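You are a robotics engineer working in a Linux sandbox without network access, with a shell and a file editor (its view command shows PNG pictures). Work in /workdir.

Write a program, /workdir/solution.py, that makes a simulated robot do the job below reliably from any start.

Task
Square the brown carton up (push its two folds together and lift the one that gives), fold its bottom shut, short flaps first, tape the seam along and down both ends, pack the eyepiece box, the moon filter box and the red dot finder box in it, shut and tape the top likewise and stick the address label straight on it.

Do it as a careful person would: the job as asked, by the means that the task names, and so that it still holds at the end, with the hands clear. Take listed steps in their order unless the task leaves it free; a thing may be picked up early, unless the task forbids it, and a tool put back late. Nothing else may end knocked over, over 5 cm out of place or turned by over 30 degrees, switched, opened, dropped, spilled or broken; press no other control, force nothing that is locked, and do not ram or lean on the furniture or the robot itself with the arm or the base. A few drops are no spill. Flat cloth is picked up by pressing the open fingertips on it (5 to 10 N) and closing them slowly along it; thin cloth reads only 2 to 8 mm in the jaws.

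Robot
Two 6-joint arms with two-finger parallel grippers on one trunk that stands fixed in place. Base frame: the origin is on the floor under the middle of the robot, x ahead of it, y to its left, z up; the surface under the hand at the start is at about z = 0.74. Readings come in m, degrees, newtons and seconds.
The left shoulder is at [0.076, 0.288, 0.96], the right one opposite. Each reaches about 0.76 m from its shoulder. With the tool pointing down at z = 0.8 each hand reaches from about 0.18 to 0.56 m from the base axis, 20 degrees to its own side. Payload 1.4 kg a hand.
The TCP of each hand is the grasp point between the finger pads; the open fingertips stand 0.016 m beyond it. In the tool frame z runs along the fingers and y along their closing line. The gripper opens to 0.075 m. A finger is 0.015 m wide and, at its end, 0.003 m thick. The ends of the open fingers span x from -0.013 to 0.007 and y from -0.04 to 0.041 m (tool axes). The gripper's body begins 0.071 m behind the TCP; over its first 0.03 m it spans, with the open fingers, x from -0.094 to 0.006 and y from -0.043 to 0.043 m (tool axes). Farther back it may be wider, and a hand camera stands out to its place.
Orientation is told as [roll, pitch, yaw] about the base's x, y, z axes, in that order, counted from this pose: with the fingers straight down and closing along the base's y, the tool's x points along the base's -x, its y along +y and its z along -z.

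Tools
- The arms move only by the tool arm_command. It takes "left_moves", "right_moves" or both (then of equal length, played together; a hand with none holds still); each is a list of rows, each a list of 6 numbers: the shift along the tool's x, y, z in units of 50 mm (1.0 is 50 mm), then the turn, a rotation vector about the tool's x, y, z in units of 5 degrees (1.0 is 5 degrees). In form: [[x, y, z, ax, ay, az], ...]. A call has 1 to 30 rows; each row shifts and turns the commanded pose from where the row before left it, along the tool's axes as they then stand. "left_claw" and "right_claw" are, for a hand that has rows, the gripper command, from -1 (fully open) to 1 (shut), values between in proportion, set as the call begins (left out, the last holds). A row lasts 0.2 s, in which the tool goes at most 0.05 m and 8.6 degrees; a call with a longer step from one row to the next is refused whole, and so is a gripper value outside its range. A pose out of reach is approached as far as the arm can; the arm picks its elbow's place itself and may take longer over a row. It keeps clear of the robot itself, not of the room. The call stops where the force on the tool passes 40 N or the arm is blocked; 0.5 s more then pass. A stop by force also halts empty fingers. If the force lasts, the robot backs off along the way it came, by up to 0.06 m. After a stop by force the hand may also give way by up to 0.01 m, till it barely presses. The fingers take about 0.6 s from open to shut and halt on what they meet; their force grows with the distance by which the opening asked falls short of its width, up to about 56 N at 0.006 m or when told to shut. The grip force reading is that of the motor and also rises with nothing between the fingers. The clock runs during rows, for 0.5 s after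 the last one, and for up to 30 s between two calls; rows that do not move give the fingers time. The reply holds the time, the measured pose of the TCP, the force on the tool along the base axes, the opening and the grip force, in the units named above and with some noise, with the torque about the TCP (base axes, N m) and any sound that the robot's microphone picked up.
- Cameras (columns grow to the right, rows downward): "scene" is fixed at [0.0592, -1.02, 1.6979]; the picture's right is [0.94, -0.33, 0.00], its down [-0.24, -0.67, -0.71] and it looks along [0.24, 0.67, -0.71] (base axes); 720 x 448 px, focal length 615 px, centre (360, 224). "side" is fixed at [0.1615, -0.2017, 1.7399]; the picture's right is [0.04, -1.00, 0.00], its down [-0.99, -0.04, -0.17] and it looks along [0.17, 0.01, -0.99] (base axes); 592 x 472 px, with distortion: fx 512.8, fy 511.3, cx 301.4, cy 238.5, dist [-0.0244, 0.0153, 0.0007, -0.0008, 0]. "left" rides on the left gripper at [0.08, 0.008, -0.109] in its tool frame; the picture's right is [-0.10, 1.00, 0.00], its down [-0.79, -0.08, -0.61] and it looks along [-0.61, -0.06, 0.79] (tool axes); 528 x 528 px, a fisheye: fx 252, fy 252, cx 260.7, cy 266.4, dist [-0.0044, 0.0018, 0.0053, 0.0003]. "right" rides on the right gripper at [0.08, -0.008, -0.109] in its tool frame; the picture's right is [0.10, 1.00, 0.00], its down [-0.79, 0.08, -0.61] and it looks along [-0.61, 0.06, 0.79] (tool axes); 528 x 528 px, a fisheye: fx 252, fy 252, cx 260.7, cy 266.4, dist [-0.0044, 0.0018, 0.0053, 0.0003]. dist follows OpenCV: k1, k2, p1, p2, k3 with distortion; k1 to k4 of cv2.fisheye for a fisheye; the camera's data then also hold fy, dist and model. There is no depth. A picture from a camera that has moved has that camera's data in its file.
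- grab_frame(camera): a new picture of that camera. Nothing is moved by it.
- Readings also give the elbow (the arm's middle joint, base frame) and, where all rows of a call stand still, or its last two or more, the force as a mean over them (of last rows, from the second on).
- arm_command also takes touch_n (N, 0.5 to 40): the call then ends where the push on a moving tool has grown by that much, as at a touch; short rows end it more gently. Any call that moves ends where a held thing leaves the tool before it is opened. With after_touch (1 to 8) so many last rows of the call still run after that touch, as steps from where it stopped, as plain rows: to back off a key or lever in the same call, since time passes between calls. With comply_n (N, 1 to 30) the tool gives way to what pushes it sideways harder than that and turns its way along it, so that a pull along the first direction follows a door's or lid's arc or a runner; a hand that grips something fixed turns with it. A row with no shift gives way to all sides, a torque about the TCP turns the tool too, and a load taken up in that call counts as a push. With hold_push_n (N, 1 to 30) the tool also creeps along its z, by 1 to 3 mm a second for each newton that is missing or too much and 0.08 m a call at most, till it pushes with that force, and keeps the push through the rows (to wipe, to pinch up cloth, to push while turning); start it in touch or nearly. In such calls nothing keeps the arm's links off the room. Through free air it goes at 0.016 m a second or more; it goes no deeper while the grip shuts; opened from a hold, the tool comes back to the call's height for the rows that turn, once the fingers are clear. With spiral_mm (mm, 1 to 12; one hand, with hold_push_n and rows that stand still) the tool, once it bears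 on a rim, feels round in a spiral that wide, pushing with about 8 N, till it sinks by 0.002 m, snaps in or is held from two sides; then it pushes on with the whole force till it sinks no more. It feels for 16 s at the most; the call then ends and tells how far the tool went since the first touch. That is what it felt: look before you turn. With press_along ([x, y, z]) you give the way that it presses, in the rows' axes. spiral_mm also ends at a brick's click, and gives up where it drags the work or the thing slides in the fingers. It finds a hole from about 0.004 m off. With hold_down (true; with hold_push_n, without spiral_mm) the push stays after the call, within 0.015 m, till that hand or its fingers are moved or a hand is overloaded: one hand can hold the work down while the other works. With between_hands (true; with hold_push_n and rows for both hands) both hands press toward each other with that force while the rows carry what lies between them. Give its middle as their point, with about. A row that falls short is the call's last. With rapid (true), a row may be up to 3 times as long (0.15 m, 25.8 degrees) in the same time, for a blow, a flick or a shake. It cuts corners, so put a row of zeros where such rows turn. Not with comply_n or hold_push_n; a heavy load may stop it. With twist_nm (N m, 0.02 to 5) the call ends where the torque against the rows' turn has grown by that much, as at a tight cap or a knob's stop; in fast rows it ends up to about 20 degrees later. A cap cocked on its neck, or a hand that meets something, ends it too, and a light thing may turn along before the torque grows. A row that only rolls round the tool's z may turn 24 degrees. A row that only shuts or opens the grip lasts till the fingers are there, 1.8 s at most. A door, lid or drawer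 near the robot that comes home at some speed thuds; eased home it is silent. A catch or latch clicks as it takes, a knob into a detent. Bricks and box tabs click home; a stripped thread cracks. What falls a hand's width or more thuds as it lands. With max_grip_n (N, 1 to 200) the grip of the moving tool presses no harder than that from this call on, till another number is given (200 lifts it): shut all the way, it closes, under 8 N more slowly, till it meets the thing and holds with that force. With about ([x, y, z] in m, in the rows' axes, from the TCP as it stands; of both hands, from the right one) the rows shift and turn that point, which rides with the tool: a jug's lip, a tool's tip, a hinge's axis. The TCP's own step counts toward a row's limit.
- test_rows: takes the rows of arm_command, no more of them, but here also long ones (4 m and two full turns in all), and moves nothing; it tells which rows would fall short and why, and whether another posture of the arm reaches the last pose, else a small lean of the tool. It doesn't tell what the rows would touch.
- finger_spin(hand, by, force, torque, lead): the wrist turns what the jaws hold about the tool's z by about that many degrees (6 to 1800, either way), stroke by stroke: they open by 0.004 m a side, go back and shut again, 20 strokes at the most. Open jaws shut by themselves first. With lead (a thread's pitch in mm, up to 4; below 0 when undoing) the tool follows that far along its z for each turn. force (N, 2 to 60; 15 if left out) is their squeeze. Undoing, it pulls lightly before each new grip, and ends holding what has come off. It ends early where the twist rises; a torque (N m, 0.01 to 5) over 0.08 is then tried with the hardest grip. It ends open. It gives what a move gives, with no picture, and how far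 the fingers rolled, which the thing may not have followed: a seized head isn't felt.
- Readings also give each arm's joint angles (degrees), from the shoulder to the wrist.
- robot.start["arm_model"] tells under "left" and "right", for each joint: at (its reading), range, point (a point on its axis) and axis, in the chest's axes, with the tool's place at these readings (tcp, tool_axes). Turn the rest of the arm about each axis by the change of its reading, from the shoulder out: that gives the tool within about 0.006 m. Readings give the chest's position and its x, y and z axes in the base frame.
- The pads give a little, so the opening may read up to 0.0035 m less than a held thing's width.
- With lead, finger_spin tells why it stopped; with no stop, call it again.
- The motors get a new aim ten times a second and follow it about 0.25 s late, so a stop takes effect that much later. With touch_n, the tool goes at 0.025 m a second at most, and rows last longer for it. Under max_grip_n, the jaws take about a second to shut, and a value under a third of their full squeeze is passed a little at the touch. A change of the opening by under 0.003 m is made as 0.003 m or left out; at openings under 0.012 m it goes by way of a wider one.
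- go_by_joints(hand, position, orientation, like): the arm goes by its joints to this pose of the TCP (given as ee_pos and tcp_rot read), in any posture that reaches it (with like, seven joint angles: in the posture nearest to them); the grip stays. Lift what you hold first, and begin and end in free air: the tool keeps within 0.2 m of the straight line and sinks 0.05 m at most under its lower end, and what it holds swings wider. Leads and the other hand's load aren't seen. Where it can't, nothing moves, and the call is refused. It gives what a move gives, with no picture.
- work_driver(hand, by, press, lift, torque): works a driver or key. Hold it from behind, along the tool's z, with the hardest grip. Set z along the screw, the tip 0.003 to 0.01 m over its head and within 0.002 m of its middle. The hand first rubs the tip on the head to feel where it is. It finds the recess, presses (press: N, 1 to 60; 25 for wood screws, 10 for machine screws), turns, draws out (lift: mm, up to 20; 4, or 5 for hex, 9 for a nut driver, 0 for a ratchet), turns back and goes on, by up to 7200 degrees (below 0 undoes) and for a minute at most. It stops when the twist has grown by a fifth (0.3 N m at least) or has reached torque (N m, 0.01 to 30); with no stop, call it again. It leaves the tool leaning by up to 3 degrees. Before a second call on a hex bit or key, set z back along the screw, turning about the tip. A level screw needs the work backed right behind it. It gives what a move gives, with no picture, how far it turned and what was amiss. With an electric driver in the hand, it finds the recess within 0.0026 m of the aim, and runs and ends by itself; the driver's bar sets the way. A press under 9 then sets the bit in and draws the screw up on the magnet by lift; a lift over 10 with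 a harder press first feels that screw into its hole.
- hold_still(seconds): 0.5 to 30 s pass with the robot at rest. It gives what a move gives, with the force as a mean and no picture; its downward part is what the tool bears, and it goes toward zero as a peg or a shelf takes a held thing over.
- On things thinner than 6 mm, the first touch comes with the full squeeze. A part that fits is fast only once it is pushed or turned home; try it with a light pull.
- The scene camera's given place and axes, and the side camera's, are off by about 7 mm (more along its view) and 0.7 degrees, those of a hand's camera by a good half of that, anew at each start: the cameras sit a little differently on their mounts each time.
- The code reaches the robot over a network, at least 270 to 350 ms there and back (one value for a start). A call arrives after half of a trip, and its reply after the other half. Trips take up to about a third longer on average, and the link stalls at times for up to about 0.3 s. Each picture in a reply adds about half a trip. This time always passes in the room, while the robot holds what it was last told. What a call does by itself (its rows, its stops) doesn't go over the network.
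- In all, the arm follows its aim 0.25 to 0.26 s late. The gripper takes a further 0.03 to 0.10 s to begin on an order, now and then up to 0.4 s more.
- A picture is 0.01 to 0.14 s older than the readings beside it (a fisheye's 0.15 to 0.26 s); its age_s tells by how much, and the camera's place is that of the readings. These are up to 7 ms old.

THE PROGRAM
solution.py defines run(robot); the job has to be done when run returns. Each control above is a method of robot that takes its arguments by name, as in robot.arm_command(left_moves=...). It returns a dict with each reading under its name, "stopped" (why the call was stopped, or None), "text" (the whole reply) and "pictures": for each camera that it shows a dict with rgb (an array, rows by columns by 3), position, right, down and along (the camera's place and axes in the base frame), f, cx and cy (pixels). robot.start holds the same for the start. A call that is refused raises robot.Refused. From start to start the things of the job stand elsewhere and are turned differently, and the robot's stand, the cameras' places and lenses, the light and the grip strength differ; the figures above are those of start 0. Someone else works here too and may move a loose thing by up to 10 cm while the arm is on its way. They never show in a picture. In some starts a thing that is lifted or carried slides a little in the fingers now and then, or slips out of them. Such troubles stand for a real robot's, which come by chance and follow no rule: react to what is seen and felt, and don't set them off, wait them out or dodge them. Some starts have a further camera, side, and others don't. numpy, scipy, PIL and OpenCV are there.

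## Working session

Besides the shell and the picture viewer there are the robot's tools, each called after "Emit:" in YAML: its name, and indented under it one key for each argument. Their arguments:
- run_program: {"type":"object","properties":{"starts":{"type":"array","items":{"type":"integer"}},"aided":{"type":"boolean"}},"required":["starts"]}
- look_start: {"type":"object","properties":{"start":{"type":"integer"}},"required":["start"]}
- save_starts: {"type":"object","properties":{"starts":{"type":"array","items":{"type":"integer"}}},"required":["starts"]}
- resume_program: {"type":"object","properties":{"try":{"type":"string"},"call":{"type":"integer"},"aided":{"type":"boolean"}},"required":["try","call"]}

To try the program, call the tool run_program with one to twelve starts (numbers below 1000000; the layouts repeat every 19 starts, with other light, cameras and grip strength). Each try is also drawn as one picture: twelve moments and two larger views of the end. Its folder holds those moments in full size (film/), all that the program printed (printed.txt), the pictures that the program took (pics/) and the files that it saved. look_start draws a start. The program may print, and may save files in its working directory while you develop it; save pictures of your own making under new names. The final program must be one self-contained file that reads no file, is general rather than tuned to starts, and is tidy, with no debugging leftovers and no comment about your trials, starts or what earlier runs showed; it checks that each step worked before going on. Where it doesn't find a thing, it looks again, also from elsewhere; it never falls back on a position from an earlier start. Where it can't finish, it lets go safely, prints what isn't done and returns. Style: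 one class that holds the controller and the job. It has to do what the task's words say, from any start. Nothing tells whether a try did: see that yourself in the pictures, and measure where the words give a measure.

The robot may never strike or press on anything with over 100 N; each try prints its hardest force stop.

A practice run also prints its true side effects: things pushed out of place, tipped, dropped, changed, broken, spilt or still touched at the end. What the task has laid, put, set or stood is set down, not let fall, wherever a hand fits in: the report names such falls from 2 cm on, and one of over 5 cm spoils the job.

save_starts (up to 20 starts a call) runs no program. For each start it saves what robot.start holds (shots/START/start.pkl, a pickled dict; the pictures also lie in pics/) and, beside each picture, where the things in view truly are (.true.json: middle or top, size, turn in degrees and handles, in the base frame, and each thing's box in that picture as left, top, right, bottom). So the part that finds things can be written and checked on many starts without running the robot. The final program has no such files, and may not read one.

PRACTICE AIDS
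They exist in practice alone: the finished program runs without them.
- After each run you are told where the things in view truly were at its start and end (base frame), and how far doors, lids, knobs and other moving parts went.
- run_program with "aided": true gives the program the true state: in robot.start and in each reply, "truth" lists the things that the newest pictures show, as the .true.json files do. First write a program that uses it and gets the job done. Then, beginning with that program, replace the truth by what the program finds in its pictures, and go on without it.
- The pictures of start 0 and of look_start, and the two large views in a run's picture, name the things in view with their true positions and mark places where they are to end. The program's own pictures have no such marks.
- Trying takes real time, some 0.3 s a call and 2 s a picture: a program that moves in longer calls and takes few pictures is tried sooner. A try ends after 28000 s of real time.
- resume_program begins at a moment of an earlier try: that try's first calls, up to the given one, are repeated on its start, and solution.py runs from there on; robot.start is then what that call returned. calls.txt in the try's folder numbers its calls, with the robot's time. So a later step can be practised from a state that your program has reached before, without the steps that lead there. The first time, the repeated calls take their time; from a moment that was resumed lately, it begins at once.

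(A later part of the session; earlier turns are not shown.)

```bash
cd /workdir; wc -l src/*.py; cat src/a_geometry.py src/b_things.py
```

```text
   200 src/a_geometry.py
   119 src/b_things.py
   368 src/c_vision.py
   194 src/d_planning.py
   326 src/e_strokes.py
   328 src/f_control.py
   648 src/g_job.py
  2183 total
"""Erects a flat carton, tapes its bottom, packs it, tapes its top and labels it.

Lengths are in metres, forces in newtons, joint angles in radians and all other angles in degrees.
"""
import contextlib
import copy
import itertools
from collections import namedtuple
from functools import partial

import cv2
import numpy as np
from scipy.interpolate import interp1d
from scipy.sparse.csgraph import dijkstra
from scipy.spatial.transform import Rotation, Slerp

X, Y, Z = np.eye(3)
LEFT, RIGHT = HANDS = ("left", "right")
SIDE, OTHER = {LEFT: 1, RIGHT: -1}, {LEFT: RIGHT, RIGHT: LEFT}
TABLE = 0.74


# ---------------------------------------------------------------- geometry

Box = namedtuple("Box", "centre half axes")


def vec(*values):
    return np.array(values, float)


def norm(v):
    return np.linalg.norm(v, axis=-1)


def dot(a, b):
    return (a * b).sum(-1)


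def unit(v):
    return v / (norm(v)[..., None] + 1e-12)


def cos(degrees):
    return np.cos(np.radians(degrees))


def sin(degrees):
    return np.sin(np.radians(degrees))


def heading(yaw):
    return vec(cos(yaw), sin(yaw), 0)


def turn(axis, degrees):
    return Rotation.from_rotvec(np.multiply.outer(np.radians(degrees), axis)).as_matrix()


def wrapped(degrees, period=360):
    return (degrees + period / 2) % period - period / 2


def block(centre, size, axes=np.eye(3)):
    return Box(vec(*centre), vec(*size) / 2, axes)


def placed(boxes, origin, axes):
    return [Box(origin + axes @ box.centre, box.half, axes @ box.axes) for box in boxes]


def distance(points, boxes):
    """Signed distance from each point to the nearest box."""
    points = np.asarray(points, np.float32)
    nearest = np.full(points.shape[:-1], 1.0, np.float32)
    flat = points.reshape(-1, 3).T
    for centre, half, axes in boxes:
        beyond = np.abs(np.float32(axes.T) @ flat - np.float32(centre @ axes)[:, None]) - np.float32(half)[:, None]
        gap = np.sqrt((np.maximum(beyond, 0) ** 2).sum(0)) + np.minimum(beyond.max(0), 0)
        nearest = np.minimum(nearest, gap.reshape(nearest.shape))
    return nearest


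def hidden(points, eye, boxes):
    """Whether a box stands between the eye and each point."""
    result = np.zeros(len(points), bool)
    for centre, half, axes in boxes:
        start, way = (eye - centre) @ axes, (points - eye) @ axes + 1e-12
        inner = np.maximum(half - 0.0002, 0)
        near, far = (-inner - start) / way, (inner - start) / way
        enter, leave = np.minimum(near, far).max(1), np.maximum(near, far).min(1)
        result |= (enter < leave) & (enter < 1) & (leave > 0)
    return result


# ---------------------------------------------------------------- the arms

JOINT_RANGE = np.radians([[-148, 173], [-88, 118], [2, 175], [-88, 88], [2, 178], [-118, 118]])
JOINT_STIFFNESS = vec(80, 80, 80, 10, 10, 10)
UPPER_ARM, FOREARM, FOREARM_KINK = 0.264, 0.2522, np.radians(13.75)
TOOL_DOWN = np.diag([-1.0, 1.0, -1.0])
TIP = 0.016
OPEN = 0.075

Arm = namedtuple("Arm", "tcp axes pivots spindles")


def forward(hand, joints):
    """The tool's pose and each joint's place and axis, for one or many sets of joint angles."""
    side = SIDE[hand]
    q = np.moveaxis(joints, -1, 0)[..., None]
    out = X * np.cos(q[0]) - side * Y * np.sin(q[0])
    across = np.cross(Z, out)

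    def pitched(angle):
        return out * np.sin(angle) + Z * np.cos(angle)

    base = vec(0.06, 0.3 * side, 0.96) + 0 * out
    shoulder = base + 0.02 * out
    elbow = shoulder + UPPER_ARM * pitched(q[1])
    wrist = elbow + FOREARM * pitched(q[1] + q[2] - FOREARM_KINK)
    link = pitched(q[1] + q[2] + q[3])
    head = wrist + 0.074 * link
    z = link * np.sin(q[4]) - side * across * np.cos(q[4])
    unrolled = np.cross(across, link)
    x = unrolled * np.cos(q[5]) - side * np.cross(z, unrolled) * np.sin(q[5])
    return Arm(head + 0.1663 * z + 0.044 * x, np.stack([x, np.cross(z, x), z], -1),
               np.stack([base, shoulder, elbow, wrist, head, head], -2),
               np.stack([-side * Z + 0 * out, across, across, across, -side * unrolled, -side * z], -2))


def inverse(hand, tcp, axes):
    """Joint angles for one or many tool poses; NaN where the arm is too short."""
    side = SIDE[hand]
    x, z = axes[..., 0], axes[..., 2]
    head = tcp - 0.1663 * z - 0.044 * x - vec(0.06, 0.3 * side, 0.96)
    out = unit(head * vec(1, 1, 0))
    across = np.cross(Z, out)
    pitch = (np.arctan2(dot(z, out), z[..., 2]) + 1) % (2 * np.pi) - 1
    reach, rise = dot(head, out) - 0.02 - 0.074 * np.sin(pitch), head[..., 2] - 0.074 * np.cos(pitch)
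    with np.errstate(invalid="ignore"):
        bend = np.arccos((reach ** 2 + rise ** 2 - UPPER_ARM ** 2 - FOREARM ** 2) / (2 * UPPER_ARM * FOREARM))
    lift = np.arctan2(reach, rise) - np.arctan2(FOREARM * np.sin(bend), UPPER_ARM + FOREARM * np.cos(bend))
    unrolled = np.cross(across, out * np.sin(pitch)[..., None] + Z * np.cos(pitch)[..., None])
    return np.stack([-side * np.arctan2(out[..., 1], out[..., 0]), lift, bend + FOREARM_KINK,
                     pitch - lift - bend - FOREARM_KINK, np.arccos(np.clip(-side * dot(z, across), -1, 1)),
                     -side * np.arctan2(dot(x, np.cross(z, unrolled)), dot(x, unrolled))], -1)


def leeway(joints):
    """Degrees to the nearest joint limit or to the stretched elbow."""
    room = np.minimum(joints - JOINT_RANGE[:, 0], JOINT_RANGE[:, 1] - joints)
    room[..., 2] -= FOREARM_KINK + 0.1
    return np.degrees(np.nan_to_num(room.min(-1), nan=-1))


def levers(arm, point):
    """How fast a point on the hand moves with each joint."""
    return np.cross(arm.spindles, point[..., None, :] - arm.pivots)


def fingertip(axes, way, width=0.0):
    """The fingertips' foremost point along a way, from the TCP."""
    corners = [(x, y * (width / 2 + 0.003), TIP) for x in (-0.013, 0.007) for y in (-1, 1)]
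    corners = vec(*corners) @ np.swapaxes(axes, -1, -2)
    weight = np.exp(corners @ unit(way) / 0.0007)[..., None]
    return (weight * corners).sum(-2) / weight.sum(-2)


def hand_spheres(hand, width):
    """Spheres (x, y, z, radius; tool frame) that fill the fingers, the gripper's body and the camera."""
    spheres = []
    for depth, count in ((0.08, 2), (0.18, 3), (0.3, 3), (0.45, 4), (0.62, 4), (0.8, 5), (1.0, 5)):
        radius = 0.0015 + 0.0115 * depth
        for x, side in itertools.product(np.linspace(0.007 - radius, -0.007 - 0.080 * depth ** 1.25, count), (-1, 1)):
            spheres.append((x, side * (width / 2 + radius), 0.0145 - 0.0725 * depth, min(radius, 0.013 + 0.05 * x)))
    spheres += [(x, y, -0.074, 0.014) for x in np.linspace(-0.008, -0.081, 4) for y in np.linspace(-0.034, 0.034, 4)]
    spheres += [(-0.044, 0, z, 0.03) for z in (-0.1, -0.135, -0.17)]
    spheres += [(x, 0.008 * SIDE[hand], -0.113, 0.011) for x in np.linspace(0.005, 0.065, 6)]
    return vec(*spheres, (0.088, 0.008 * SIDE[hand], -0.117, 0.019))


def arm_spheres(hand, joints, tool):
    """Centres and radii of spheres that fill the whole arm, with the given ones on its tool."""
    arm = forward(hand, joints)
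    base, shoulder, elbow, wrist, head, _ = np.moveaxis(arm.pivots, -2, 0)
    across, outward = arm.spindles[..., 1, :], SIDE[hand] * arm.spindles[..., 4, :]
    knee = elbow + 0.058 * np.cross(unit(wrist - elbow), across) + 0.014 * unit(wrist - elbow)
    hinge = (elbow + knee) / 2 + 0.02 * unit(wrist - elbow)
    links = [(head + 0.045 * outward, head + 0.072 * outward, 2, 0.034), (wrist, head + 0.05 * outward, 2, 0.036),
             (knee, wrist, 7, 0.04), (hinge - 0.04 * across, hinge + 0.04 * across, 2, 0.05), (shoulder, elbow, 6, 0.045),
             (base - 0.045 * Z, base - 0.09 * Z, 2, 0.055)]
    centres = [np.linspace(start, end, count, axis=-2) for start, end, count, _ in links]
    radii = [np.full(count, radius) for _, _, count, radius in links]
    carried = arm.tcp[..., None, :] + tool[:, :3] @ np.swapaxes(arm.axes, -1, -2)
    return np.concatenate([carried] + centres, -2), np.concatenate([tool[:, 3]] + radii)


TRUNK = [block((0.03, 0, 0.8175), (0.284, 0.864, 0.079)), block((-0.045, 0, 1.3), (0.06, 0.06, 0.9))]


# ---------------------------------------------------------------- the things

LENGTH, WIDTH, HEIGHT, FLAP, PLY = 0.21, 0.15, 0.101, 0.075, 0.0035
HINGE, LID = (0.051, 0.047), 0.0527
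GOODS = {"red dot finder box": ((0.04, 0.1, 0.04), "orange"),
         "eyepiece box": ((0.044, 0.075, 0.044), "blue"),
         "moon filter box": ((0.045, 0.05, 0.025), "green")}
BOARD = (0.19, 0.12, 0.009)
LABEL = (0.076, 0.114, 0.0006)
BUTT, REEL, ROLLER = vec(-0.14, -0.017, 0), vec(0.036, 0.01, 0), vec(0.1415, -0.05, 0)


def carton_parts(corner, *flaps):
    """Four walls, four upper flaps and four lower flaps, each four in the order -y, +x, +y, -x."""
    half_side = WIDTH / 2 * heading(corner)
    corners = [x * LENGTH / 2 * X + y * half_side for x, y in ((-1, -1), (1, -1), (1, 1), (-1, 1))]
    parts = [None] * 12
    for i in range(4):
        start, end = corners[i], corners[(i + 1) % 4]
        middle, along, span = (start + end) / 2, unit(end - start), norm(end - start)
        out = vec(along[1], -along[0], 0)
        parts[i] = block(middle + out * PLY / 2, (span, PLY, HEIGHT), np.column_stack([along, -out, Z]))
        for index, up in ((i, Z), (4 + i, -Z)):
            way, face = up * cos(flaps[index]) - out * sin(flaps[index]), out * cos(flaps[index]) + up * sin(flaps[index])
            parts[4 + index] = block(middle + HINGE[i % 2] * up + FLAP / 2 * way + PLY / 2 * cos(flaps[index]) * out,
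                                     (span - 0.008, PLY, FLAP), np.column_stack([along, face, way]))
    return parts


def drum(centre, radius, height, count):
    width = 2 * radius * np.tan(np.pi / 2 / count)
    return [block(centre, (2 * radius, width, height), turn(Z, 180 * i / count)) for i in range(count)]


def solid(*size):
    return [block((0, 0, 0), size)]


def gun_parts():
    return [block((-0.088, -0.017, 0), (0.128, 0.02, 0.03)), *drum(REEL, 0.052, 0.047, 6),
            *drum(REEL, 0.035, 0.053, 5), block(ROLLER, (0.022, 0.022, 0.052))]


def feeder_parts():
    return [block((0, 0, 0), LABEL), block((0, 0.029, -0.039), (0.117, 0.107, 0.072))]


def sign_parts():
    return [block((0.074, 0, 0.128), (0.002, 0.418, 0.296), turn(Y, 30))]


def table_parts():
    """The top, from its front corner at the room's wall."""
    return [block((0.4, -0.8, -0.02), (0.8, 1.6, 0.04))]


def wall_parts():
    return [block((0.4, 0.115, 0.5), (1.6, 0.2, 1.4))]


class Thing:
    """Boxes with a state: x, y, z, yaw, pitch, roll and the numbers that its shape depends on."""

    def __init__(self, parts, position, yaw=0, pitch=0, roll=0, shape=(), colour=None):
        self.parts, self.colour = parts, colour
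        self.state = vec(*position, yaw, pitch, roll, *shape)

    @property
    def centre(self):
        return self.state[:3].copy()

    @property
    def yaw(self):
        return self.state[3]

    @property
    def axes(self):
        return Rotation.from_euler("ZYX", self.state[3:6], degrees=True).as_matrix()

    @property
    def boxes(self):
        return placed(self.parts(*self.state[6:]), self.centre, self.axes)

    def changed(self, index, values):
        other = copy.copy(self)
        other.state = self.state.copy()
        other.state[index] = values
        return other

    def posed(self, centre, axes):
        return self.changed(slice(6), np.r_[centre, Rotation.from_matrix(axes).as_euler("ZYX", degrees=True)])


class Outline:
    """Points along the edges of a thing, which follow it when its state changes."""

    def __init__(self, thing, step):
        boxes, rows = thing.boxes, []
        for (index, box), axis in itertools.product(enumerate(boxes), range(3)):
            count = int(2 * box.half[axis] / step + 0.3)
            along, first, second = np.roll(np.eye(3), -axis, 0)
            for a, b, i in itertools.product((-first, first), (-second, second), range(count)):
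                rows.append((index, a + b + along * ((2 * i + 1) / count - 1), along, a, b))
        self.owner = np.array([row[0] for row in rows])
        self.local = np.array([row[1:] for row in rows])
        points = self.of(thing)[:, 0]
        free = np.all([(self.owner == i) | (distance(points, [box]) > 0.0001) for i, box in enumerate(boxes)], 0)
        self.owner, self.local = self.owner[free], self.local[free]

    def of(self, thing):
        """For each point: its place, the way of its edge and the normals of the two faces that meet there."""
        centres, halves, axes = (np.array(column)[self.owner] for column in zip(*thing.boxes))
        edges = self.local.copy()
        edges[:, 0] *= halves
        edges = edges @ np.swapaxes(axes, 1, 2)
        edges[:, 0] += centres
        return edges
```

```bash
cd /workdir; cat src/c_vision.py
```

```text
# ---------------------------------------------------------------- pictures

COLOURS = {"blue": (200, 245, 0.35), "green": (100, 170, 0.3), "orange": (16, 29, 0.7), "red": (-15, 14, 0.5)}
FAINT_EDGE = 0.025
ON_TABLE = vec(0.01, 0.01, 0, 5)


def sample(image, pixels):
    flat = np.float32(pixels).reshape(-1, 2)
    grid = np.vstack([flat, np.zeros((-len(flat) % 512 + 512, 2), np.float32)]).reshape(-1, 512, 2)
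    values = cv2.remap(image, grid, None, cv2.INTER_LINEAR).reshape(-1, *image.shape[2:])
    return values[:len(flat)].reshape(pixels.shape[:-1] + image.shape[2:])


def blur(image, sigma):
    return cv2.GaussianBlur(image, (0, 0), sigma)


def gradients(image):
    return [cv2.Sobel(image, -1, dx, 1 - dx, ksize=3, scale=1 / 8).reshape(*image.shape[:2], -1) for dx in (1, 0)]


class View:
    """A picture and its camera, whose true pose differs from the given one by a shift and a rotation vector."""

    def __init__(self, name, picture, joints):
        self.name, self.rgb, self.joints = name, picture["rgb"], joints
        self.fisheye = picture.get("model") == "fisheye"
        self.lens = vec(*picture.get("dist", [0] * 5))
        self.focus = vec(picture["f"], picture.get("fy", picture["f"]))
        self.middle = vec(picture["cx"], picture["cy"])
        self.given_eye = vec(*picture["position"])
        self.given_axes = Rotation.from_matrix(np.column_stack([picture[k] for k in ("right", "down", "along")]))
        self.error = np.zeros(6)
        self.gradient = gradients(blur(np.log(np.float32(self.rgb) + 15), 0.7))
        self.hsv = cv2.cvtColor(blur(np.float32(self.rgb) / 255, 0.7), cv2.COLOR_RGB2HSV)
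        self.free, self.fields = None, {}

    @property
    def eye(self):
        return self.given_eye + self.error[:3]

    @property
    def axes(self):
        return (Rotation.from_rotvec(self.error[3:]) * self.given_axes).as_matrix()

    def nudged(self, step):
        other = copy.copy(self)
        other.error = self.error + step
        return other

    def project(self, points):
        x, y, z = np.moveaxis((points - self.eye.astype(points.dtype)) @ self.axes.astype(points.dtype), -1, 0)
        k = self.lens.astype(points.dtype)
        if self.fisheye:
            radius = np.hypot(x, y) + 1e-9
            angle = np.arctan2(radius, z)
            scale = angle * np.polyval([k[3], k[2], k[1], k[0], 1], angle * angle) / radius
            x, y = x * scale, y * scale
        else:
            x, y = x / np.maximum(z, 0.01), y / np.maximum(z, 0.01)
            square = np.minimum(x * x + y * y, 2)
            scale = np.polyval([k[4], k[1], k[0], 1], square) + 2 * k[2] * y + 2 * k[3] * x
            x, y = x * scale + k[3] * square, y * scale + k[2] * square
        return np.stack([x, y], -1) * self.focus + self.middle

    def rays(self, pixels):
        """Directions, in the camera's own axes, that fall on the pixels."""
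        guess = (pixels - self.middle) / self.focus
        for _ in range(6):
            angle = norm(guess)[:, None] if self.fisheye else np.arctan(norm(guess))[:, None]
            rays = np.hstack([unit(guess) * np.sin(angle), np.cos(angle)])
            guess = guess + (pixels - self.project(self.eye + rays @ self.axes.T)) / self.focus
        return rays

    def mask(self, centres, radii):
        """Marks the pixels that are neither outside the lens's circle nor covered by the spheres."""
        self.free = np.zeros(self.rgb.shape[:2], np.uint8)
        self.free[4:-4, 4:-4] = 1
        if self.fisheye:
            self.free[norm(np.moveaxis(np.indices(self.free.shape)[::-1], 0, -1) - self.middle) > 1.07 * self.focus[0]] = 0
        far = norm(centres - self.eye)
        shown = (far > radii + 0.025) & ((centres - self.eye) @ self.axes[:, 2] > 0.1 * far)
        for (u, v), size in zip(self.project(centres[shown]), radii[shown] / far[shown] * self.focus[0]):
            cv2.circle(self.free, (int(u), int(v)), int(1.1 * size + 7), 0, -1)

    def sees(self, points, boxes=()):
        seen = sample(self.free, self.project(points)) > 0
        seen[seen] = ~hidden(points[seen], self.eye, boxes)
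        return seen

    def sees_edges(self, edges, boxes):
        facing = dot(edges[:, 2:], (self.eye - edges[:, 0])[:, None]).max(1) > 0
        facing[facing] = self.sees(edges[facing, 0], boxes)
        return facing

    def coloured(self, colour):
        hue, saturation, value = np.moveaxis(self.hsv, -1, 0)
        if colour == "white":
            return np.float32((saturation < 0.27) & (value > 0.6 * np.percentile(value, 98)))
        low, high, least = COLOURS[colour]
        return np.float32(((hue - low) % 360 < high - low) & (saturation > least) & (value > 0.08))

    def crossings(self, points, ways):
        """Pixels of edge points and the directions across their edges."""
        pixels = self.project(points)
        return pixels, unit(self.project(points + 0.002 * ways) - pixels)[..., ::-1] * vec(1, -1)

    def edge_fit(self, points, ways, colour, sigma):
        """How well the picture's edges, smeared by sigma pixels, run through the points along their ways."""
        if (colour, sigma) not in self.fields:
            across, down = gradients(0.3 * blur(self.coloured(colour), 1)) if colour else self.gradient
            weight = self.free / ((across ** 2 + down ** 2).sum(2) + 2 * FAINT_EDGE ** 2)
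            field = np.dstack([(across ** 2 - down ** 2).sum(2) * weight, 2 * (across * down).sum(2) * weight])
            self.fields[colour, sigma] = (blur(field, sigma) - blur(field, 3 * sigma)) * sigma
        pixels, normals = self.crossings(points, ways)
        field = sample(self.fields[colour, sigma], pixels)
        nx, ny = normals[..., 0], normals[..., 1]
        return field[..., 0] * (nx * nx - ny * ny) + field[..., 1] * 2 * nx * ny

    def nearest_edges(self, pixels, normals, reach):
        """Offset along each normal to the likeliest edge within reach, and its strength from 0 to 1."""
        offsets = np.arange(-reach - 1, reach + 1.1, 0.5 if reach < 4 else 1.0)
        tangents = normals[:, ::-1] * vec(1, -1)
        spots = (pixels[:, None, None] + offsets[:, None, None] * normals[:, None, None]
                 + vec(-3, 0, 3)[:, None] * tangents[:, None, None])
        gx, gy = (sample(image, spots) for image in self.gradient)
        nx, ny = np.float32(normals.T)[..., None, None, None]
        steep = np.maximum(norm((gx * nx + gy * ny).mean(2)) - 0.7 * norm(gx * ny - gy * nx).mean(2), 0)
        steep *= sample(self.free, spots[:, :, 1])
        before, here, after = steep[:, :-2], steep[:, 1:-1], steep[:, 2:]
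        strength = ((here >= before) & (here > after)) * here ** 2 / (here ** 2 + FAINT_EDGE ** 2)
        strength *= np.exp(-0.5 * (offsets[1:-1] / (0.6 * reach)) ** 2)
        vertex = 0.5 * (before - after) / np.minimum(before - 2 * here + after, -1e-9) * (offsets[1] - offsets[0])
        best = np.arange(len(pixels)), strength.argmax(1)
        return offsets[1:-1][best[1]] + np.clip(vertex[best], -1, 1), strength[best]


class Calibration:
    """For each arm the joints' offsets and the camera's mounting error, then the fixed camera's error."""

    FIRST = {LEFT: 0, RIGHT: 12, "scene": 24}

    def __init__(self):
        arm = np.r_[np.radians([1.5, 3, 3, 3.5, 2, 3]), [0.003, 0.003, 0.004], np.radians([0.35] * 3)]
        self.mean = np.zeros(30)
        self.spread = np.diag(np.r_[arm, arm, [0.007] * 3, np.radians([0.6] * 3)] ** 2)
        for hand in HANDS:  # Amid the workspace the offsets turn the tool but hardly shift it.
            arm, effect = forward(hand, inverse(hand, vec(0.3, 0.15 * SIDE[hand], 0.93), TOOL_DOWN)), np.zeros((3, 30))
            effect[:, self.FIRST[hand]:][:, :6] = levers(arm, arm.tcp).T
            self.update(effect, np.zeros(3), 0.003 ** 2 * np.eye(3))

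    def offsets(self, hand):
        return self.mean[self.FIRST[hand]:][:6]

    def effect(self, view):
        """How the view's error depends on the calibration."""
        rows, first = np.zeros((6, 30)), self.FIRST[view.name]
        if view.name in HANDS:
            arm = forward(view.name, view.joints)
            rows[:, first:first + 6] = np.hstack([levers(arm, view.given_eye), arm.spindles]).T
            rows[:, first + 6:first + 12] = np.kron(np.eye(2), arm.axes)
        else:
            rows[:, first:] = np.eye(6)
        return rows

    def update(self, effect, observed, noise):
        gain = self.spread @ effect.T @ np.linalg.inv(effect @ self.spread @ effect.T + noise)
        self.mean = self.mean + gain @ (observed - effect @ self.mean)
        self.spread = self.spread - gain @ effect @ self.spread

    def learn_mounting(self, views):
        """Finds the open fingertips, which stay dark in all pictures of one hand's camera."""
        view = views[0].nudged(-views[0].error)
        arm = forward(view.name, view.joints)
        brightest = np.max([each.hsv[..., 2] for each in views], 0)
        mounting = self.effect(view) * (np.arange(30) % 12 >= 6)
        for side in (-1, 1):
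            tip = arm.tcp + arm.axes @ vec(0.007, side * (OPEN / 2 + 0.0015), TIP)
            expected = view.project(tip)
            u, v = expected.astype(int) - 18
            patch = cv2.resize(brightest[v:v + 44, u:u + 36], None, fx=4, fy=4, interpolation=cv2.INTER_CUBIC)
            dark = patch < (np.percentile(patch, 10) + np.median(patch[:24])) / 2
            labels = cv2.connectedComponents(np.uint8(dark))[1]
            rows, columns = np.nonzero(labels == np.argmax(np.bincount(labels[-1], dark[-1])))
            found = vec(u + columns[rows < rows.min() + 8].mean() / 4 - 0.4, v + rows.min() / 4 - 1)
            if norm(found - expected) < 17:
                slopes = np.column_stack([view.nudged(step).project(tip) - expected for step in 1e-5 * np.eye(6)]) / 1e-5
                self.update(slopes @ mounting, found - expected, 0.7 ** 2 * np.eye(2))


class Sight:
    """Pictures of one unchanged scene, and what is known about their cameras' errors."""

    def __init__(self, views, calibration):
        self.views = views
        self.effect = np.vstack([calibration.effect(view) for view in views])
        slack = [np.r_[[0.0015] * 3, [0.005] * 3] * (1 if view.name in HANDS else 0.2) for view in views]
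        self.slack = np.diag(np.concatenate(slack) ** 2)
        self.certainty = np.linalg.inv(self.effect @ calibration.spread @ self.effect.T + self.slack)
        self.errors = self.effect @ calibration.mean
        self.views = self.with_errors(self.errors)

    def with_errors(self, errors):
        return [view.nudged(error - view.error) for view, error in zip(self.views, errors.reshape(-1, 6))]

    def teach(self, calibration):
        calibration.update(self.effect, self.errors, self.slack)

    @staticmethod
    def solve(certainty, drift, slopes, misses, weights, scale):
        """One robust Gauss-Newton step; drift is how far the unknowns already are from their prior."""
        step = np.zeros(len(drift))
        for _ in range(4):
            weighted = slopes.T * (weights / (1 + ((misses - slopes @ step) / scale) ** 2) ** 2)
            total = weighted @ slopes + certainty
            step = np.linalg.solve(total, weighted @ misses - certainty @ drift)
        return step, total

    def tie(self):
        """Turns the views so that the rays to the same features meet."""
        finder, features, pairs = cv2.SIFT_create(900, contrastThreshold=0.015), [], []
        for view in self.views:
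            points, looks = finder.detectAndCompute(cv2.cvtColor(view.rgb, cv2.COLOR_RGB2GRAY),
                                                    cv2.erode(view.free, np.ones((7, 7), np.uint8)))
            pixels = vec(*[point.pt for point in points]) - 0.25
            features.append((pixels, view.rays(pixels), np.sqrt(looks / looks.sum(1, keepdims=True))))
        for (i, a), (j, b) in itertools.combinations(enumerate(features), 2):
            unlike = 1 - a[2] @ b[2].T
            match, two = unlike.argmin(1), np.partition(unlike, 1, axis=1)[:, :2]
            good = (two[:, 0] < 0.6 * two[:, 1]) & (unlike.argmin(0)[match] == np.arange(len(match)))
            good &= norm(a[0] - b[0][match]) > 5
            if good.any() and norm(self.views[i].eye - self.views[j].eye) > 0.05:
                pairs.append((i, j, a[1][good], b[1][match[good]]))

        def skew(first, second, first_rays, second_rays):
            base, a, b = unit(second.eye - first.eye), first_rays @ first.axes.T, second_rays @ second.axes.T
            return 250 * dot(np.cross(base, a), b) / np.sqrt(2 - (a @ base) ** 2 - (b @ base) ** 2)

        errors, steps = self.errors, 1e-6 * np.eye(6)
        for scale in (16, 10, 6, 3, 1.5, 1.5):
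            views, slopes, misses, weights = self.with_errors(errors), [], [], []
            for i, j, *rays in pairs:
                miss = skew(views[i], views[j], *rays)
                slope = np.zeros((len(miss), len(views), 6))
                slope[:, i] = np.transpose([skew(views[i].nudged(step), views[j], *rays) - miss for step in steps])
                slope[:, j] = np.transpose([skew(views[i], views[j].nudged(step), *rays) - miss for step in steps])
                slopes.append(slope.reshape(len(miss), -1) / 1e-6)
                misses.append(-miss)
                weights.append(np.full(len(miss), 1 / scale ** 2 / (1 + len(miss) / 20)))
            step, total = self.solve(self.certainty, errors - self.errors, np.vstack(slopes), np.concatenate(misses),
                                     np.concatenate(weights), scale)
            errors = errors + step
        self.errors, self.certainty, self.views = errors, total, self.with_errors(errors)

    def share(self, points, colour, boxes=()):
        """The share of the sightings of the points in which they have the colour."""
        seen = [sample(view.coloured(colour), view.project(points[view.sees(points, boxes)])) for view in self.views]
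        return np.concatenate(seen + [[0]]).mean()

    def redder(self, points, beside, normal):
        """By how much all points of a face are redder than those beside them, in the view that shows that best."""
        contrasts = [0.0]
        for view in self.views:
            if unit(view.eye - points[0]) @ normal > 0.15 and view.sees(np.vstack([points, beside])).all():
                inner, outer = (np.log(sample(view.rgb, view.project(each)) + 10.0) @ vec(1, 0, -1) for each in (points, beside))
                contrasts.append(inner.min() - np.median(outer))
        return max(contrasts)

    def spot(self, colour, radius, low, high):
        """The place within the bounds that has the colour, that far around, in the most views."""
        grid = np.mgrid[tuple(slice(a, b + 1e-6, 0.008) for a, b in zip(low, high))].reshape(3, -1).T
        votes, voters = 0, 0.5
        for view in self.views:
            pixels = view.project(grid)
            size = radius * view.focus[0] / np.clip(norm((vec(*low) + high) / 2 - view.eye), 0.3, 2)
            free = sample(view.free, pixels)
            votes, voters = votes + free * sample(blur(view.coloured(colour), 0.6 * size), pixels), voters + free
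        return grid[np.argmax(votes / voters)]

    def scan(self, thing, index, values, others=()):
        """The thing with that one of the values in its state which fits the edges best."""
        def agreement(guess):
            edges, total = outline.of(guess), 0
            for view in self.views:
                seen = edges[view.sees_edges(edges, guess.boxes + list(others))]
                total += view.edge_fit(seen[:, 0], seen[:, 1], None, 2).sum()
            return total

        outline = Outline(thing, 0.012)
        return max((thing.changed(index, value) for value in values), key=agreement)

    def search(self, thing, spans, others=(), count=3):
        """Likely places of the thing within (x, y, yaw) of where it is, each after its score."""
        size = max(norm(box.centre - thing.centre) + norm(box.half) for box in thing.boxes)
        edges = Outline(thing, np.clip(size / 8, 0.008, 0.05)).of(thing)
        shifts = [np.linspace(-span, span, 2 * int(span / 0.007) + 1) for span in spans[:2]]
        shifts = np.float32([(x, y, 0) for x, y in itertools.product(*shifts)])
        yaws = np.linspace(-spans[2], spans[2], 2 * int(np.radians(spans[2]) * size / 0.01) + 1)
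        scores = np.zeros((len(yaws), len(shifts)))
        nearest = sorted(self.views, key=lambda view: -view.sees(edges[:, 0]).mean() / norm(thing.centre - view.eye))[:5]
        for row, yaw in zip(scores, yaws):
            twist, turned = turn(Z, yaw), thing.changed(3, thing.yaw + yaw)
            moved = edges @ twist.T
            moved[:, 0] += thing.centre - twist @ thing.centre
            for view in nearest:
                seen = np.float32(moved[view.sees_edges(moved, turned.boxes + list(others))])
                sigma = max(1.5, round(0.0045 * view.focus[0] / norm(thing.centre - view.eye)))
                row += view.edge_fit(seen[:, 0] + shifts[:, None], seen[:, 1], thing.colour, sigma).sum(1)
        found = []
        for _ in range(count):
            i, j = np.unravel_index(scores.argmax(), scores.shape)
            found.append((scores[i, j], thing.changed(slice(4), np.r_[thing.centre + shifts[j], thing.yaw + yaws[i]])))
            scores[np.ix_(np.radians(abs(yaws - yaws[i])) * size < 0.02, norm(shifts - shifts[j]) < 0.015)] = -np.inf
        return found

    def fit(self, things, spreads, others=(), reaches=(6, 4, 3, 2), keep=False):
        """Fits things and cameras to the edges. Returns the things and how much of each one's outline was found."""
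        outlines = [Outline(thing, 0.009) for thing in things]
        free = [np.flatnonzero(spread) for spread in spreads]
        firsts = np.cumsum([len(self.errors)] + [len(indices) for indices in free])
        prior = np.concatenate([self.errors] + [thing.state[indices] for thing, indices in zip(things, free)])
        certainty = np.diag(np.concatenate([0 * self.errors] + [vec(*s)[i] ** -2 for s, i in zip(spreads, free)]))
        certainty[:firsts[0], :firsts[0]] = self.certainty
        unknowns = prior
        for reach in reaches:
            views = self.with_errors(unknowns[:firsts[0]])
            boxes = [box for thing in things for box in thing.boxes] + list(others)
            slopes, misses, weights, scores = [], [], [], []
            for thing, outline, indices, first in zip(things, outlines, free, firsts):
                edges, found = outline.of(thing), [[0] * 10]
                moved = [outline.of(thing.changed(i, thing.state[i] + 1e-5))[:, 0] for i in indices]
                for k, view in enumerate(views):
                    seen = view.sees_edges(edges, boxes)
                    if seen.sum() < 5:
                        continue
                    points = edges[seen, 0]
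                    pixels, normals = view.crossings(points, edges[seen, 1])
                    miss, strength = view.nearest_edges(pixels, normals, reach)
                    slope = np.zeros((len(points), len(prior)))
                    for column, step in enumerate(1e-5 * np.eye(6), 6 * k):
                        slope[:, column] = dot(view.nudged(step).project(points) - pixels, normals) / 1e-5
                    for column, places in enumerate(moved, first):
                        slope[:, column] = dot(view.project(places[seen]) - pixels, normals) / 1e-5
                    slopes.append(slope)
                    misses.append(miss)
                    weights.append(strength * 0.3)
                    found.append(strength)
                scores.append(np.concatenate(found).mean())
            if not slopes:
                return things, scores
            step, total = self.solve(certainty, unknowns - prior, np.vstack(slopes), np.concatenate(misses),
                                     np.concatenate(weights), reach / 2.5)
            unknowns = unknowns + step
            things = [thing.changed(i, unknowns[first:][:len(i)]) for thing, i, first in zip(things, free, firsts)]
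        if keep:
            self.errors = unknowns[:firsts[0]]
            self.certainty = np.linalg.inv(np.linalg.inv(total)[:firsts[0], :firsts[0]])
            self.views = self.with_errors(self.errors)
        return things, scores

    def locate(self, guesses, spans, spread=ON_TABLE, others=(), count=3):
        """The best fit of a thing within (x, y, yaw) of one of the guesses, and its score."""
        likely = sorted((pair for guess in guesses for pair in self.search(guess, spans, others, count)), key=lambda pair: -pair[0])
        (best,), (score,) = max((self.fit([thing], [spread], others) for _, thing in likely[:count]), key=lambda fit: fit[1])
        return best, score
```

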